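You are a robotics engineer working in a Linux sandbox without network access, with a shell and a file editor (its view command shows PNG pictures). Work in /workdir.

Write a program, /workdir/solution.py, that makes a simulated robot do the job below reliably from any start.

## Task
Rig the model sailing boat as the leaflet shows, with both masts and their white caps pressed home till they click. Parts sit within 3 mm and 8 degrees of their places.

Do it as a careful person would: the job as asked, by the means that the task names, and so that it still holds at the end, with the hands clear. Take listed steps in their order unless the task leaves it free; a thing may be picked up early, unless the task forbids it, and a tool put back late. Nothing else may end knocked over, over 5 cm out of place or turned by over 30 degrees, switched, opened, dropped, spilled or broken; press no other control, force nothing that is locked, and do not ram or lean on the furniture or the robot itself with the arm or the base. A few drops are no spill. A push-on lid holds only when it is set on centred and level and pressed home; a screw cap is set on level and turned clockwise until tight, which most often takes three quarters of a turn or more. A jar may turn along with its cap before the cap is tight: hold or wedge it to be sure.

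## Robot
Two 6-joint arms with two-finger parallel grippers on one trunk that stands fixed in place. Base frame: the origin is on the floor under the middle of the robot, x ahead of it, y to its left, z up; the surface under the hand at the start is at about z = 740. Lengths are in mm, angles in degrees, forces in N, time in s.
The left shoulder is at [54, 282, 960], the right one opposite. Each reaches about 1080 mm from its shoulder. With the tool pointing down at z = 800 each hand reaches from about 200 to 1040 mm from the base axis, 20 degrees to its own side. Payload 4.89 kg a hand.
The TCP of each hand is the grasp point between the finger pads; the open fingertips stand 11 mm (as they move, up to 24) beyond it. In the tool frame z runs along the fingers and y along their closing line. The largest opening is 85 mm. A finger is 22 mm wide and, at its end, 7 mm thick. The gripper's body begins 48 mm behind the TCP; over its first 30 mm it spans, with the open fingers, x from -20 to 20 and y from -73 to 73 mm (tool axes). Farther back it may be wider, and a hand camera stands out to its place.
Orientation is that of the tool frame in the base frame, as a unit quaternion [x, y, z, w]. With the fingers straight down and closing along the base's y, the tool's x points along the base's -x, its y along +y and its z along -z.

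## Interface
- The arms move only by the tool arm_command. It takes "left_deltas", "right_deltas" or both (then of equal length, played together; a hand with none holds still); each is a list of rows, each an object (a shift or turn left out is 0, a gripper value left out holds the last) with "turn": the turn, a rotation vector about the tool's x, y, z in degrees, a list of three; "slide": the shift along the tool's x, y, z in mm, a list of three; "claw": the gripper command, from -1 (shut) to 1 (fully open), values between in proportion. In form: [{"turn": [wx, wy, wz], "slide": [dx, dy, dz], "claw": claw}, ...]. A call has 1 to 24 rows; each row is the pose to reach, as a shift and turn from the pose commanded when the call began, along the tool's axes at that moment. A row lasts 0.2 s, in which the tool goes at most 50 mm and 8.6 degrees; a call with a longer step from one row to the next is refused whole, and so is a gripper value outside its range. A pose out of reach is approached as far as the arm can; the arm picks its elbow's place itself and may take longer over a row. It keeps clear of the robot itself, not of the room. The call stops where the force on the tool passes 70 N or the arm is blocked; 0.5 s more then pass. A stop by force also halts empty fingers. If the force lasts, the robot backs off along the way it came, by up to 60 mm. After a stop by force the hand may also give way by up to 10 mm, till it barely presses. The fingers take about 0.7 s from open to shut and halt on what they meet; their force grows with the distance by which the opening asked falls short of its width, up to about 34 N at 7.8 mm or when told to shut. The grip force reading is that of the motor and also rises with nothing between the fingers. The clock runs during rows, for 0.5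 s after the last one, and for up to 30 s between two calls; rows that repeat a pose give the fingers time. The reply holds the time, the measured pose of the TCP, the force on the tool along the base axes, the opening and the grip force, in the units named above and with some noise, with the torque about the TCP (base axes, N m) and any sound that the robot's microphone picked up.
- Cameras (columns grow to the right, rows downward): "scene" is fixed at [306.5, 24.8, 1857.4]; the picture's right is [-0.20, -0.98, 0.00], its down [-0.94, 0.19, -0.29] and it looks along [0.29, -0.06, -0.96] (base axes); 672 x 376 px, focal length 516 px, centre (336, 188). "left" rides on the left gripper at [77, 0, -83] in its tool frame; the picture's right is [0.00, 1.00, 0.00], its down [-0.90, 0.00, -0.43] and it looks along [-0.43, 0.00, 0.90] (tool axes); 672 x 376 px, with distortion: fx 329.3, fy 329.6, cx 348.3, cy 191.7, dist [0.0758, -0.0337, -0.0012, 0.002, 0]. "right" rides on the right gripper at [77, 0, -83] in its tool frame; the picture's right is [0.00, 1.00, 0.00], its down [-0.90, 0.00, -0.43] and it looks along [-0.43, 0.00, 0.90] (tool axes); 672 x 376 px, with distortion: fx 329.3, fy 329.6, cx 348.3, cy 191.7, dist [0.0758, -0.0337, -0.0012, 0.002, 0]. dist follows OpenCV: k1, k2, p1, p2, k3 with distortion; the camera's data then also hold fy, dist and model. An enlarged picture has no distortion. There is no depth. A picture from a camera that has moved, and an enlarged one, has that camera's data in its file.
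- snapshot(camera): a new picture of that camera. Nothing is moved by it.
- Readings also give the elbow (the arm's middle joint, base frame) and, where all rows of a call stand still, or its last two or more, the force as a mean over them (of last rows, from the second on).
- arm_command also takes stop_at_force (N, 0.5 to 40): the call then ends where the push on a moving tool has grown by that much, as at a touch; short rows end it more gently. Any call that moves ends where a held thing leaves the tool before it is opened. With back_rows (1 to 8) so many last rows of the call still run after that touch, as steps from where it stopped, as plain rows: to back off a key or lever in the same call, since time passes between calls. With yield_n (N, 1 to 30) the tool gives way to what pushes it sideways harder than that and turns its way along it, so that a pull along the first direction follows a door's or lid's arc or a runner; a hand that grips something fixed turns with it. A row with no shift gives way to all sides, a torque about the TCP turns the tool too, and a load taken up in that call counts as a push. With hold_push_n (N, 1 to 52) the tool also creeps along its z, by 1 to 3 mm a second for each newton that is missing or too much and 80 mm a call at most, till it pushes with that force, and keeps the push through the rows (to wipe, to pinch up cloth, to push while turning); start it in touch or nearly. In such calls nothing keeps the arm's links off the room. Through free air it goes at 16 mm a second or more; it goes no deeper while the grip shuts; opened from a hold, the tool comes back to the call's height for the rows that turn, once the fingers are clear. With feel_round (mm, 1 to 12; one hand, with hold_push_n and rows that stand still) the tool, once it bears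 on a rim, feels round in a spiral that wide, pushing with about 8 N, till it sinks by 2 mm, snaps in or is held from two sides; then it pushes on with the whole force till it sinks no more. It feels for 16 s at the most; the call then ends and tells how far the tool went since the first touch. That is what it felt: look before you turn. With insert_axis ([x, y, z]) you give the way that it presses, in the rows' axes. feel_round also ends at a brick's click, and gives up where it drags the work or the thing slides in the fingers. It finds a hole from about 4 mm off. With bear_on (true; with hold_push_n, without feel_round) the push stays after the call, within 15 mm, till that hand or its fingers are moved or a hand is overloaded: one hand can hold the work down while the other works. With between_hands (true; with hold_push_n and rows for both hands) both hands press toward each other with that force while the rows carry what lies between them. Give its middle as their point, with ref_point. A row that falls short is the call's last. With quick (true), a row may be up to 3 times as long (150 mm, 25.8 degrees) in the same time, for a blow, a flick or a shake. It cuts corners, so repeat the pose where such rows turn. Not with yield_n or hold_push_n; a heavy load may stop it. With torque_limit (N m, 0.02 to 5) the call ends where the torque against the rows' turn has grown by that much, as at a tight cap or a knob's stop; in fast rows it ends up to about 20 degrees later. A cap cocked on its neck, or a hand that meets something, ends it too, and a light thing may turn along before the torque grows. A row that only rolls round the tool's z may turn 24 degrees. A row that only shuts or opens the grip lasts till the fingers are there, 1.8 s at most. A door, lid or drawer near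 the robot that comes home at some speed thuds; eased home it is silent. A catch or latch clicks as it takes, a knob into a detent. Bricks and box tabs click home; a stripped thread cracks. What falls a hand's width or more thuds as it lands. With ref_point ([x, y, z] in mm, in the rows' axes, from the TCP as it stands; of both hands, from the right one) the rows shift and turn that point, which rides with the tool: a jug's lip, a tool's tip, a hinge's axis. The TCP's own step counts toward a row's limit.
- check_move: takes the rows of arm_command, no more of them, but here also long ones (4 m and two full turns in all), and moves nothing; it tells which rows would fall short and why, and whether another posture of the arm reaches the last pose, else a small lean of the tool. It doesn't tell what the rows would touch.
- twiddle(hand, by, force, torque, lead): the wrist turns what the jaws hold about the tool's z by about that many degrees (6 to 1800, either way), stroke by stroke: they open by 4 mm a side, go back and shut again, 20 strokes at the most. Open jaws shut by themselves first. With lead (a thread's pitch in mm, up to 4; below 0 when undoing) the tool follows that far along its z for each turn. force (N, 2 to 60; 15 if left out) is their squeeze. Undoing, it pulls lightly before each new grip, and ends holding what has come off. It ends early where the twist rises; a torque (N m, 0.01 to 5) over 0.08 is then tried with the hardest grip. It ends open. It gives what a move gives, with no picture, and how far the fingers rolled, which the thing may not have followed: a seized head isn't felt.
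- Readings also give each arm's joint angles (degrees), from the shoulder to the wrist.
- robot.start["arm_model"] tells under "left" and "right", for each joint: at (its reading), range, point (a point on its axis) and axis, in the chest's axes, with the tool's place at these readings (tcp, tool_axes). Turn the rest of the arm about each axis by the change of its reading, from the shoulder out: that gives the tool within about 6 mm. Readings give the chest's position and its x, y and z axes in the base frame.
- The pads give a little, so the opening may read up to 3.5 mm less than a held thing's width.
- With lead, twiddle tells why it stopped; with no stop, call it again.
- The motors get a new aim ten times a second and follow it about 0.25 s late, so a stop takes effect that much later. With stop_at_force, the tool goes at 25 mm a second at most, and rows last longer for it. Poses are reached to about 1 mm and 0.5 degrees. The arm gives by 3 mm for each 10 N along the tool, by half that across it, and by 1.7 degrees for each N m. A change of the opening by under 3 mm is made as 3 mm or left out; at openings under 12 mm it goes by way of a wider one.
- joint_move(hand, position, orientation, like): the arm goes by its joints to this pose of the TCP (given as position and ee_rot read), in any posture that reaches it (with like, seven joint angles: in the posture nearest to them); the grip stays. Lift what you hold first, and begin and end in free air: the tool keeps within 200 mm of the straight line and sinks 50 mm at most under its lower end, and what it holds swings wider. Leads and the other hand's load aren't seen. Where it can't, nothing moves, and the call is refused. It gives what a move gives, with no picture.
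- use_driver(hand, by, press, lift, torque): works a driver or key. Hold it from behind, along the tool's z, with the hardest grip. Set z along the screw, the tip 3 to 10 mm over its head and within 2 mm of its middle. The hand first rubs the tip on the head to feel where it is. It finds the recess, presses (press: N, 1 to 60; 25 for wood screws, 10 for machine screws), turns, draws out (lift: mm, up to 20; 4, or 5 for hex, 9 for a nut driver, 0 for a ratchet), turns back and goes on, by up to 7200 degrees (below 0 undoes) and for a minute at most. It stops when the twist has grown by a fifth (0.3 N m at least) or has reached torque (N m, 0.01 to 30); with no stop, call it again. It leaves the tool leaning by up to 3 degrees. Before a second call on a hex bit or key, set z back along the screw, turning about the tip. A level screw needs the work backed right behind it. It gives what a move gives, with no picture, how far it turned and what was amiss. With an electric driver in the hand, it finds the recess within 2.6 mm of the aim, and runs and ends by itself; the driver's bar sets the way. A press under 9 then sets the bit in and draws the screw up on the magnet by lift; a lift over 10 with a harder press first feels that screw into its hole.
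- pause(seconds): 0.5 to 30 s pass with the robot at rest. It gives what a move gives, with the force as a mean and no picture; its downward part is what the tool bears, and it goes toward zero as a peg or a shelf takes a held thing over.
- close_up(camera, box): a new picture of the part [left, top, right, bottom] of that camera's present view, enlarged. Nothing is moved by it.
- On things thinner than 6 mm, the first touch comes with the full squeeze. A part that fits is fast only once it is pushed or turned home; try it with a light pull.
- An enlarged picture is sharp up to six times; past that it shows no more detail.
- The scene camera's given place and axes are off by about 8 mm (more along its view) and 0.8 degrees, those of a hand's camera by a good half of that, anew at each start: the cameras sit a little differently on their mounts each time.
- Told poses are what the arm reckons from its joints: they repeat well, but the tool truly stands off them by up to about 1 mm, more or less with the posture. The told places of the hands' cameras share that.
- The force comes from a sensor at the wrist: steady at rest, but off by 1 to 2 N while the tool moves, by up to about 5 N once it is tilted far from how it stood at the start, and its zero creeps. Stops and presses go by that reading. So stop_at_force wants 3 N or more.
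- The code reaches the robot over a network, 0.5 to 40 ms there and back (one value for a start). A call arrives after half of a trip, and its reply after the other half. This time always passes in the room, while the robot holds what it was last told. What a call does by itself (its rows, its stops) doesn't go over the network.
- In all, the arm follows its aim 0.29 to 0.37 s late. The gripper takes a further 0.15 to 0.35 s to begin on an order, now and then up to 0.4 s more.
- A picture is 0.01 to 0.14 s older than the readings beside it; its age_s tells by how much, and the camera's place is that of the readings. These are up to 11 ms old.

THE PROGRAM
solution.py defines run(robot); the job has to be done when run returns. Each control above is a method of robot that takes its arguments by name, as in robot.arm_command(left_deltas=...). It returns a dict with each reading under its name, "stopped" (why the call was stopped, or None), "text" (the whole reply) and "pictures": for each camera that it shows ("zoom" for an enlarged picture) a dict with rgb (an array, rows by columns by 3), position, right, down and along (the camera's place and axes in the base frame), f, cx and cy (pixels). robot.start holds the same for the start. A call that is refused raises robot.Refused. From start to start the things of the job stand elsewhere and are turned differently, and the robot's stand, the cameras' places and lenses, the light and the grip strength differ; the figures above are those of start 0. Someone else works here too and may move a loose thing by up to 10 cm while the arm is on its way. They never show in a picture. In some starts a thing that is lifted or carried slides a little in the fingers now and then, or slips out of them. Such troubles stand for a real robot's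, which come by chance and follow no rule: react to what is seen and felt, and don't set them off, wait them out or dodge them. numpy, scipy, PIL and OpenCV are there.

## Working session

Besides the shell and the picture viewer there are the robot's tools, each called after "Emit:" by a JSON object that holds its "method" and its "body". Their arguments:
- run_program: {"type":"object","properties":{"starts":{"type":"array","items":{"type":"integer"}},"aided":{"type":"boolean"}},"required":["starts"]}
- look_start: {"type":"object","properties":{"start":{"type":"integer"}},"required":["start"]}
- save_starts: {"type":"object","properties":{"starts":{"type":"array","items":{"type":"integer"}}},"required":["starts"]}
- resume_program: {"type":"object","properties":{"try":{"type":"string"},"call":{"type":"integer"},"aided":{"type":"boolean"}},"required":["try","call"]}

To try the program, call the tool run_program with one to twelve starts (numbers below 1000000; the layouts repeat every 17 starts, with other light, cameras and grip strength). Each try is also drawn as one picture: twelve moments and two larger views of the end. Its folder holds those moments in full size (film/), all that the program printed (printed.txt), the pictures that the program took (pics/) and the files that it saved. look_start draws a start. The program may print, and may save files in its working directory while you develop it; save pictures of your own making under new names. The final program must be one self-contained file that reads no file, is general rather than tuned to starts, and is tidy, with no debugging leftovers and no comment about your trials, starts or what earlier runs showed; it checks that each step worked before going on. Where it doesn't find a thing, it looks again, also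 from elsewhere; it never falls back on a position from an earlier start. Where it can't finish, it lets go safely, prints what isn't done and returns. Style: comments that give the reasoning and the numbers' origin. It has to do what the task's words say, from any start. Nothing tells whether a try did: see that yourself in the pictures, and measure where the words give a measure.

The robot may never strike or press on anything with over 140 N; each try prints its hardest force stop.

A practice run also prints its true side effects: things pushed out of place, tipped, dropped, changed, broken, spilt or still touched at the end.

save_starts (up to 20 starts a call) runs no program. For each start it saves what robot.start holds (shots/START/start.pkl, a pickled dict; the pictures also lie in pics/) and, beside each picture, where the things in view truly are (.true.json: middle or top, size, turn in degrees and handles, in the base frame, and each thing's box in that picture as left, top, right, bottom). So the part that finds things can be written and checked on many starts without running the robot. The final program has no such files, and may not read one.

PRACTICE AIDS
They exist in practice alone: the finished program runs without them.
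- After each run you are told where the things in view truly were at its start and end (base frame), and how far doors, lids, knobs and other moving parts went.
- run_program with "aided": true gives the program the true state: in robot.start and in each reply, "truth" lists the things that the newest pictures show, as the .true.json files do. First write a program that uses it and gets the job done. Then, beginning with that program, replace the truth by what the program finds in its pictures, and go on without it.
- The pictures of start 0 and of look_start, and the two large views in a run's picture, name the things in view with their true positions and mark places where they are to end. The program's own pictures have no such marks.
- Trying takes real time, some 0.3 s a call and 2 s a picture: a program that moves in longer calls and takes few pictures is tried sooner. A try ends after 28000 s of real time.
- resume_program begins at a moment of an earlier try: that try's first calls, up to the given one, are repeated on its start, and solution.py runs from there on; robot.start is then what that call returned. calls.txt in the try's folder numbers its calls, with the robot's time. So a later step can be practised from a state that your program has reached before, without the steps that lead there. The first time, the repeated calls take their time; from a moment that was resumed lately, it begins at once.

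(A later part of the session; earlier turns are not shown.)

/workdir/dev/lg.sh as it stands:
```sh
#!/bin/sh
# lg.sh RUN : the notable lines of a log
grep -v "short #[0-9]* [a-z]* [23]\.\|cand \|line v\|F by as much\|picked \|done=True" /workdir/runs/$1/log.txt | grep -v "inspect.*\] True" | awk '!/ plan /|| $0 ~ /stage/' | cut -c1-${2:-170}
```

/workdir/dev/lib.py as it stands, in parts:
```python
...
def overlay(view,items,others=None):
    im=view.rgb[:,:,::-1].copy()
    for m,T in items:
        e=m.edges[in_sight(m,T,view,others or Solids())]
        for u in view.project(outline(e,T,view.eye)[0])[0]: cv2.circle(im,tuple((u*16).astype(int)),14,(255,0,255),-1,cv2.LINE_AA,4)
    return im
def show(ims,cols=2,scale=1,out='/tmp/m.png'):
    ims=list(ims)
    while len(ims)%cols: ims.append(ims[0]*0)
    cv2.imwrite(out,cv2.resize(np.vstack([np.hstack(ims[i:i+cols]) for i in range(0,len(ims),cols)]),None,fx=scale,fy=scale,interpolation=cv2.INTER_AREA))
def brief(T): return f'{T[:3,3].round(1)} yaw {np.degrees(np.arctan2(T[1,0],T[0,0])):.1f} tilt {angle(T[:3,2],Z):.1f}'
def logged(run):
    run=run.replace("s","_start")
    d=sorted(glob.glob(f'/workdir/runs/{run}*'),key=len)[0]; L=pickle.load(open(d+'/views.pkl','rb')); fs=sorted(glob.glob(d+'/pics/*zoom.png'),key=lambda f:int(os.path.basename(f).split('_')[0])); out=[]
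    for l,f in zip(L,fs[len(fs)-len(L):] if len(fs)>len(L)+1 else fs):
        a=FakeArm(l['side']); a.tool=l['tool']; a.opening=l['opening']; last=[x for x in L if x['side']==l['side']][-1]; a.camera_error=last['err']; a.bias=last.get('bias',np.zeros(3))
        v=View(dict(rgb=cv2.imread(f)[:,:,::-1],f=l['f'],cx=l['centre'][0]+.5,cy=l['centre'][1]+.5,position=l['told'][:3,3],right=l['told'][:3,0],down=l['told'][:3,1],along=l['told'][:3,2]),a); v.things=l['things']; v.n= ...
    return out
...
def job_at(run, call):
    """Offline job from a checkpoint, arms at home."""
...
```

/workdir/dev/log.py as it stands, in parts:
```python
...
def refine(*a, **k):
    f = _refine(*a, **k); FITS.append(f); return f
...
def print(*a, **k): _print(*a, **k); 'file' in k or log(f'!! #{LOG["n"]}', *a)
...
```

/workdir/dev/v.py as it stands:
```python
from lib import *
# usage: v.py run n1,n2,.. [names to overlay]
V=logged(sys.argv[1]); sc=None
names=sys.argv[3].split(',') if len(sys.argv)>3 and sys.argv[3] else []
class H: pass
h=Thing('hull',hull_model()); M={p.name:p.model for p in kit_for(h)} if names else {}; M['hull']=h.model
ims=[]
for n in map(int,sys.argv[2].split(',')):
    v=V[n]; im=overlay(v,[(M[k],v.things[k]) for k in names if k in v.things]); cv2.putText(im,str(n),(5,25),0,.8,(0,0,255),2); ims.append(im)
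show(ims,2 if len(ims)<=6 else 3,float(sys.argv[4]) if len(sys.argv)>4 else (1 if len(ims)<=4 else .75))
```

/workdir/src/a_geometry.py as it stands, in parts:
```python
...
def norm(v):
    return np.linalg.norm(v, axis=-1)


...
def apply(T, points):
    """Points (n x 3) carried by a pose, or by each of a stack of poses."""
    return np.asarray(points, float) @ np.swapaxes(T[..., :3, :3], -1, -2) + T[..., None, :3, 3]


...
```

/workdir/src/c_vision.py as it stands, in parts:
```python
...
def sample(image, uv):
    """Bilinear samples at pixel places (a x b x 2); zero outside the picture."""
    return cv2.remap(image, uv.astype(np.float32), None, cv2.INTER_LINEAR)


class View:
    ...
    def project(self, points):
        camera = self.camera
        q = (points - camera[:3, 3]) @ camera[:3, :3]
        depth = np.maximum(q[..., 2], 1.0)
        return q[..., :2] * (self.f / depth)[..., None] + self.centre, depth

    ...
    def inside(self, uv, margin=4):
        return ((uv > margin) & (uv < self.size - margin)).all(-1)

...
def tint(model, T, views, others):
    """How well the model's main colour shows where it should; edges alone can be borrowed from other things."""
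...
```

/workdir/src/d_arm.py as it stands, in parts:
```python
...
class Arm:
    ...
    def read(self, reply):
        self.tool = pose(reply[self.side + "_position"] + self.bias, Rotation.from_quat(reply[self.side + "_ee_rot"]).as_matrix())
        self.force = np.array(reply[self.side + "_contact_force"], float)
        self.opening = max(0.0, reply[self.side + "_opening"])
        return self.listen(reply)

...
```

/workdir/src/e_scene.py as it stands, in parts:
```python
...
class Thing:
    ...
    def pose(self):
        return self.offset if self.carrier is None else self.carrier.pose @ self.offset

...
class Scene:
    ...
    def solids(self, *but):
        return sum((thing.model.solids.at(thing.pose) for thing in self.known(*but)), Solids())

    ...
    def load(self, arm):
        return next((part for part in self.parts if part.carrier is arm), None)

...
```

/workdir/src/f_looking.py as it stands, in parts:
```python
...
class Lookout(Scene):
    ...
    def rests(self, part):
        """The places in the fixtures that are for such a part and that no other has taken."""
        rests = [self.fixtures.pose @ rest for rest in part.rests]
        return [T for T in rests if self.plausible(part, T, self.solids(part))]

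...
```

View /tmp/m.png

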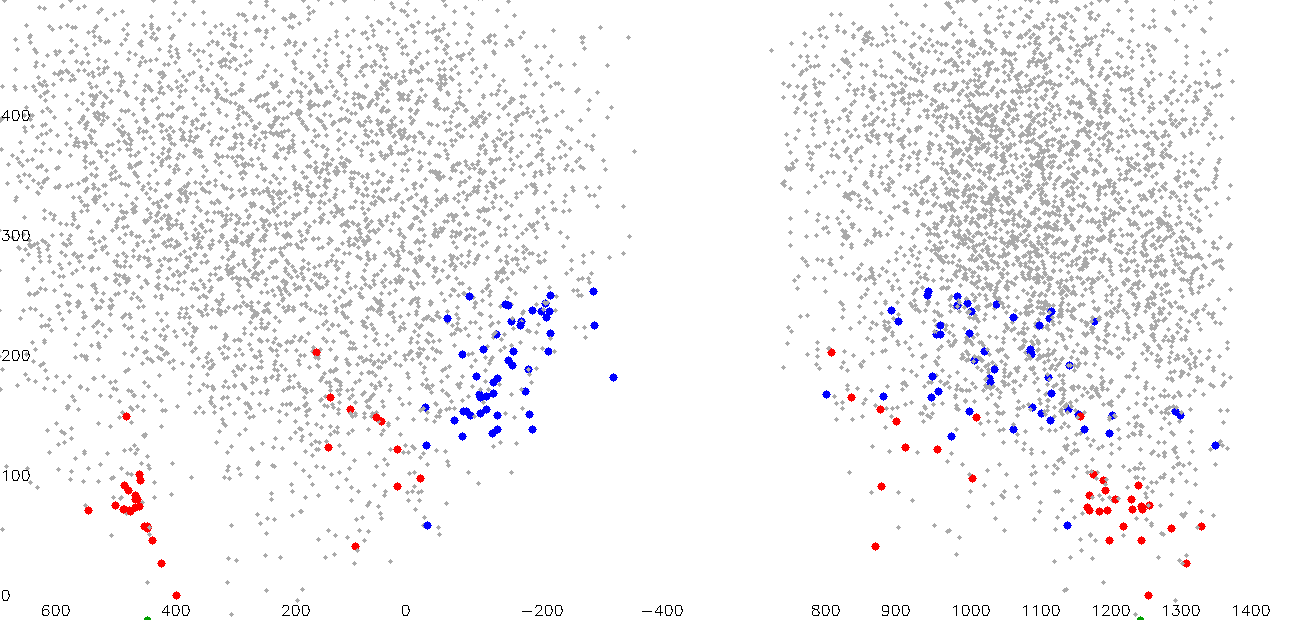

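```bash
cd /workdir/dev && cat > q.py <<'EOF'
from lib import *
rows=pickle.load(open('/tmp/rows.pkl','rb'))
bad=np.array([r[0]!='ok' for r in rows]); P=np.array([r[2][1:5] for r in rows]); rad=norm(P[:,2,:2]-(60,420))
print('radius of own-side failures',np.sort(rad[bad&(P[:,2,1]>250)]).round())
for B in (0,.3,.5,.7,1):
    a=(P[...,0]+B*np.maximum(P[...,1],-100)).min(1); m=bad&(rad>215)
    A=a[m].max(); print(B,A,np.sort(a[m])[-5:].round(),'excluded ok',((a<A)|(rad<215))[~bad].mean().round(2))
EOF
python3 q.py; cd ..;  grep -v "short #[0-9]* [a-z]* [23]\." runs/025_start32/log.txt | awk '/#884 adv/{f=1} f{print; n++} n>9{exit}' | cut -c1-190; sed -n '930,941p' runs/025_start32/calls.txt | tr '\n' ';'
```

```text
radius of own-side failures [127. 136. 147. 155. 158. 163. 165. 170. 177. 181. 183. 183. 184. 186. 189. 193. 193. 194. 196. 197. 202. 203. 234. 236.]
0 279.2645942995904 [253. 254. 255. 256. 279.] excluded ok 0.59
0.3 289.7961500600303 [226. 231. 248. 249. 290.] excluded ok 0.44
0.5 366.42172563537645 [226. 229. 275. 335. 366.] excluded ok 0.57
0.7 438.581837112429 [209. 249. 303. 433. 439.] excluded ok 0.63
1 594.4721383230631 [179. 282. 345. 532. 594.] excluded ok 0.74
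!! #884 advance: no way was found to grip the name board
  hull [534.7  73.2 740.5] yaw -88.6 tilt 0.0
  inspect aft keg v375  0.87 [ 0.2  0.4  1.  -0.9  0.3 -0.3] True 
  inspect forward keg v376  0.89 [-0.4  0.3  0.8  0.1  0.3 -0.2] True 
  inspect orange thwart v377  0.80 [-0.5 -0.5  0.3  1.5  0.8 -0.1] True 
  cand pole 1 v379-380  [0.8  0.54] [490.9  43.1 831. ] yaw -89.0 tilt 0.0 0.5s
  inspect pole 1 v378 REFOUND 0.62 [-0.7 -0.1 -0.2  0.2 -0.  -0.3] True 
  inspect pole 2 v381  0.81 [-0.5 -0.7 -0.3  0.7  0.1 -0.7] True 
  inspect pole 3 v382  0.81 [-0.3  0.1 -1.8  1.3  0.4 -0.1] True 
  inspect pole 4 v383  0.84 [-0.2 -0.1 -2.2  1.3  1.7 -0.1] True 
930 1656.4 s close_up;931 1690.5 s arm_command;932 1697.0 s arm_command;933 1699.8 s arm_command;934 1699.8 s close_up;935 1701.7 s arm_command;936 1705.2 s arm_command;937 1706.6 s arm_command;938 1709.7 s arm_command;939 1715.6 s arm_command;940 1720.9 s arm_command;941 1722.7 s arm_command;
```

```bash
cd /workdir; grep -v "short #[0-9]* [a-z]* [23]\." runs/025_start32/log.txt | awk '/#884 adv/{f=1} f{print; n++} /#954 adv/{exit}' | tail -9 | cut -c1-190; cd dev; cat > q.py <<'EOF'
from lib import *
rows=pickle.load(open('/tmp/rows.pkl','rb'))
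for r in rows:
    if r[0]!='ok' and norm(r[2][3,:2]-(60,420))>215 and (r[2][3,1]>250 or (r[2][1:5,0]+.3*np.maximum(r[2][1:5,1],-100)).min()>235): print(r[0][-9:],r[1],r[2].round().tolist())
L=pickle.load(open('/workdir/runs/025_start32/views.pkl','rb'))
calls=open('/workdir/runs/025_start32/calls.txt').read().split('\n')
n=sum('close_up' in c for c in calls[:934])-1; print(n)
for k in (n,n+1,n+2): print(k,L[k]['side'],brief(L[k]['tool']),L[k]['opening'])
EOF
python3 q.py
```

```text
== recovered call 926 t=1648
  cand name board v391-392  [0.82] [470.3  72.4 780.5] yaw -88.7 tilt 10.9 0.4s
  cand pole 1 v393-393  [0.76 0.65 0.61] [490.9  42.6 831.9] yaw -88.9 tilt 0.0 0.3s
 picked pole 1 #937 o11.2
   #939  [490.7, 0.8, 1022.2] F[-0.3, 1.3, -0.7] o11.2  heard: pop, thud
   #943  [363.6, -49.2, 795.4] F[0.4, 1.6, 0.2] o10.8 F by as much as was asked; the commanded pose now lies on th
   #944  [363.4, -49.0, 794.9] F[-1.1, 0.3, 1.6] o10.8 F by as much as was asked; the commanded pose now lies on th
  cand name board v395-395  [0.9  0.8  0.54] [471.8  73.6 780.8] yaw -88.9 tilt 12.9 0.2s
!! #954 advance: the fingers missed the name board
ot's body 4.0 [[18.0, 139.0, 1277.0], [75.0, 520.0, 1200.0], [207.0, 500.0, 1200.0], [220.0, 590.0, 1160.0], [187.0, 499.0, 939.0], [193.0, 460.0, 1045.0]]
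ot's body 7.0 [[-203.0, 319.0, 1279.0], [153.0, 456.0, 1186.0], [201.0, 331.0, 1186.0], [289.0, 365.0, 1155.0], [202.0, 383.0, 930.0], [163.0, 396.0, 1035.0]]
other arm 4.0 [[207.0, 169.0, 1270.0], [394.0, -153.0, 1148.0], [279.0, -220.0, 1148.0], [329.0, -305.0, 1131.0], [315.0, -264.0, 892.0], [257.0, -323.0, 970.0]]
ot's body 12.0 [[326.0, 215.0, 1220.0], [288.0, 244.0, 831.0], [206.0, 138.0, 831.0], [257.0, 99.0, 907.0], [462.0, 121.0, 781.0], [352.0, 113.0, 758.0]]
393
393 right [600.6  45.2 912.3] yaw 1.0 tilt 179.7 20.4
394 right [363.4 -49.7 795.9] yaw 108.1 tilt 179.6 10.8
395 left [453.3  23.9 874.2] yaw 91.3 tilt 169.1 10.8
```

```bash
cd /workdir; grep -v "short #" runs/025_start32/log.txt | grep "name board" | head -12 | cut -c1-150; grep -B3 "inspect name board" runs/025_start32/log.txt | head -4 | cut -c1-150; cd dev; python3 v.py 025s32 355,356,392,395 "name board" 0.8
```

```text
  cand name board v0-19  [0.91] [ 763.9 -114.9  764. ] yaw -90.0 tilt 0.1 1.5s
 plan name board cost 8 1s right pt [49.  0. 14.] w6 c0 tilt 0  right pt [49.  0. 14.] w6 c0 tilt 6
  cand name board v38-38  [0.95] [ 764.3 -114.1  764. ] yaw -90.0 tilt 0.0 0.3s
 picked name board #79 o6.0
  inspect name board v46+  0.89/0.87 [-0.   0.7 -0.4  0.6  0.  -0. ] True 
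== name board done=True call 96 t=208
  inspect name board v112  0.93 [-0.1  0.5  0.4  1.2 -0.3  0. ] True 
  inspect name board v217  0.86 [-0.2  0.7  0.3  0.7  1.3  0.1] True 
  inspect name board v333  0.81 [-0.1  2.   0.5  3.8  0.9  0.2] True 
  cand name board v356-357  [0.81 0.78] [470.8  71.6 778.1] yaw -87.9 tilt 12.1 0.4s
  inspect name board v355 REFOUND 0.75 [ 1.2  4.4  0.  12.1  3.9  0.4] False 
!! #884 advance: no way was found to grip the name board
  line v40 #86 0.74/0.89 miss [ 1.7 -1.2 19.7] [ 0.3 -1.2 19.7] hand [ 1.2  0.3 -1.1  1.3  0.1 -0.1]
  line v42 #89 0.77/0.90 miss [-1.3  0.3 10.6] [-0.9  0.3 11.6] hand [ 0.8  0.5 -1.5  1.7  0.6  0.1]
  line v44 #92 0.68/0.91 miss [ 0.5 -0.3 -2.4] [ 0.4 -0.3 -2.4] hand [ 0.5  0.4 -0.6  1.7  0.6 -0.1]
  inspect name board v46+  0.89/0.87 [-0.   0.7 -0.4  0.6  0.  -0. ] True 
```

View /tmp/m.png

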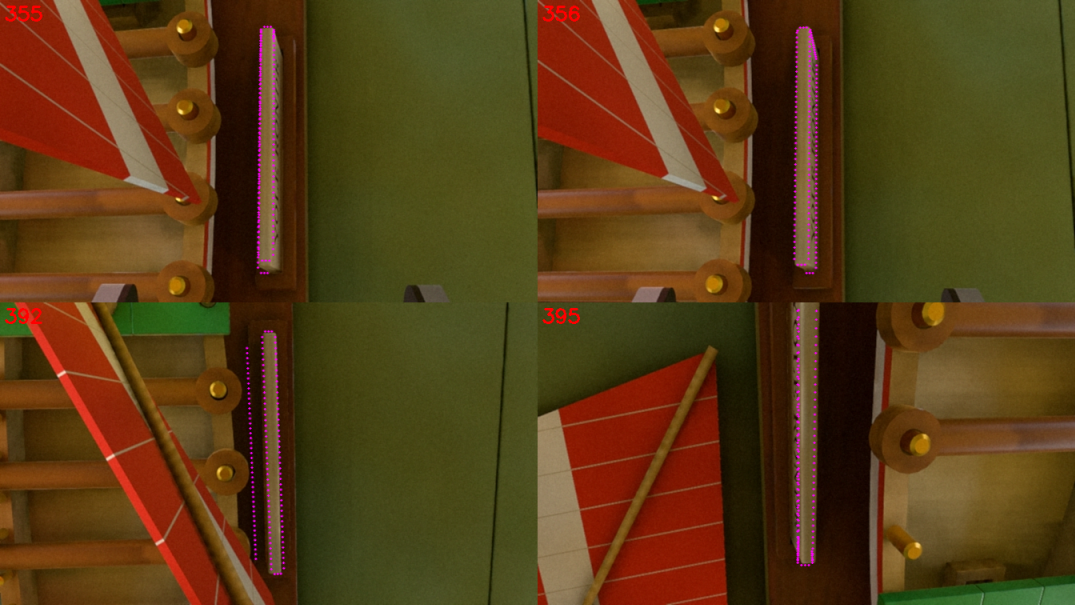

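```bash
cd /workdir; grep -v "short #" runs/025_start32/log.txt | awk '/#954 adv/{f=1} f{print} /#1118/{exit}' | grep "cap\|line\|#11" | tail -14 | cut -c1-165; echo == 33; dev/lg.sh 025_start33 150 | grep -v "  hull\|== recov\|oar" | head -22; grep "cand foresail v" runs/025_start33/log.txt | sed -n '2,14p' | cut -c1-130
```

```text
  cand foresail's cap v459-460  [0.83 0.83] [ 453.8 -345.4  745.1] yaw -91.7 tilt 0.0 0.4s
  cand foresail's cap v459-460 any [0.83 0.83 0.82] [ 453.8 -345.4  745.1] yaw -98.5 tilt 0.0 1.6s
 plan foresail's cap cost 2 0s left pt [0. 0. 8.] w18 c0 tilt 0  left pt [0. 0. 8.] w18 c0 tilt 0
  cand foresail's cap v461-461  [0.88] [ 453.1 -345.4  745.7] yaw -104.1 tilt 0.0 0.2s
 picked foresail's cap #1096 o16.4
  line v462 #1100 0.77 miss [-0.6 -3.1 35.2] hand [-2.8  0.  -0.5 -0.1 -1.6 -0.1]
  line v463 #1104 0.78/0.70 miss [-0.5 -1.2 20.5] hand [-3.2  0.1  0.7 -0.1 -0.4 -0.1]
  line v465 #1107 0.75/0.68 miss [ 0.3  0.8 13.8] hand [-3.7  0.2  1.  -0.1 -0.4 -0.1]
   #1108  [541.5, -75.6, 1008.4] F[-1.0, 0.3, 1.1] o16.4 F by as much as was asked; the commanded pose now lies on th
  line v467 #1110 0.77/0.76 miss [-0.1 -0.2 13.8] hand [-3.8  0.1  0.8 -0.1 -0.3 -0.1]
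  line v469 #1113 0.73/0.72 miss [-0.2 -0.1 19.4] hand [-3.7  0.2  0.9 -0.1 -0.1 -0.1]
  line v471 #1116 0.75/0.76 miss [ 0.2 -0.1 13.7] hand [-3.8  0.4  0.9 -0.1  0.3 -0.1]
   #1117  [541.8, -75.2, 1008.5] F[-1.3, -0.1, 2.2] o16.4 F by as much as was asked; the commanded pose now lies on th
   #1118 feel [542.5, -78.7, 1008.4] F[2.2, 1.0, 8.5] o16.4 
== 33
== stock bias [ 0.44 -0.21 -0.25] call 133 t=222
   #139  [814.1, -163.3, 818.8] F[-1.1, 0.2, 0.2] o0.0 the held thing left the tool; the commanded pose is now the 
!! #184 advance: the fingers missed the aft keg
   #406  [736.3, 353.3, 914.1] F[-0.4, 0.6, -0.5] o0.0 the held thing left the tool; the commanded pose is now the  heard: thud
!! #406 advance: the left arm was stopped on its way
 plan mainsail cost 51 3s right pt [0.  0.  5.5] w15 c0 tilt 15 stage [ 481.    26.  1100.5] yaw 10.6 tilt 39.6 left pt [  0.   0. 152.] w12 c0 tilt 1
  held v247 True 0.77 hand [ 4.5  0.2  3.5 -0.3  1.3  0.2]
   #568  [610.3, -36.6, 1002.2] F[0.2, 0.6, 12.1] o12.0 
   #569  [611.6, -36.9, 1001.1] F[2.7, -1.1, 16.3] o12.0  heard: snap
   #570  [612.0, -37.1, 1001.2] F[4.0, -1.0, 8.3] o12.0 
!! #673 advance: the foresail was not found
!! #807 advance: the foresail was not found
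!! #940 advance: the foresail was not found
!! #1077 advance: the foresail was not found
   #1238  [610.4, -121.4, 970.4] F[0.1, 0.7, 6.5] o12.0 
   #1239  [610.5, -121.1, 970.2] F[-0.2, 0.4, 15.1] o12.0 
   #1240  [611.6, -121.3, 969.2] F[3.0, -0.5, 18.4] o12.0  heard: snap
   #1241  [612.0, -121.3, 969.2] F[3.0, -0.1, 10.3] o12.0 
   #1269  [611.9, -37.6, 1024.8] F[-2.8, 2.5, 11.5] o17.6  heard: snap
   #1296  [614.0, -122.0, 997.3] F[-1.1, 1.6, 9.1] o17.6 
   #1297  [613.9, -121.7, 996.3] F[-1.6, 2.4, 17.1] o17.6  heard: snap
   #1298  [613.7, -121.6, 996.3] F[1.6, 0.9, 7.9] o17.6 
  cand foresail v0-19 any []  3.8s
  cand foresail v0-19 any []  3.5s
  cand foresail v30-49 any []  4.1s
  cand foresail v50-69 any []  3.9s
  cand foresail v257-276 any []  3.4s
  cand foresail v277-296 any []  3.4s
  cand foresail v297-316 any []  4.2s
  cand foresail v334-353 any []  4.1s
  cand foresail v354-373 any []  4.2s
  cand foresail v374-393 any []  5.0s
  cand foresail v411-430 any []  4.5s
  cand foresail v431-450 any []  4.2s
  cand foresail v451-470 any []  4.6s
```

```bash
cd /workdir/dev; cat > q.py <<'EOF'
from lib import *
j=job_at('025s33',133); V=logged('025s33'); p=[p for p in j.parts if p.name=='foresail'][0]
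T=j.fixtures.pose@p.rests[0]; vs=V[50:70]; print(brief(T),len(j.rests(p)))
f=refine(p.model,T,vs,j.solids(p)); print(f.support,f.seen,brief(f.pose),tint(p.model,f.pose,vs,j.solids(p)))
ims=[]
for v in vs:
    uv=v.project(apply(f.pose,p.model.probes['teal']))[0]
    if v.inside(uv).all():
        im=cv2.cvtColor(v.rgb.astype(np.float32),cv2.COLOR_RGB2HSV); print(np.median(sample(im,uv[None])[0],0)); ims.append(overlay(v,[(p.model,f.pose)]))
show(ims[:2],2,.8)
EOF
python3 q.py
```

```text
[ 680.2 -384.2  780.4] yaw 120.1 tilt 2.1 1
0.727055238801335 270 [ 679.9 -383.5  780.2] yaw 120.0 tilt 2.3 0.0491649
[118.98   0.51 211.85]
[ 40.98   0.82 108.12]
[ 41.     0.83 100.49]
```

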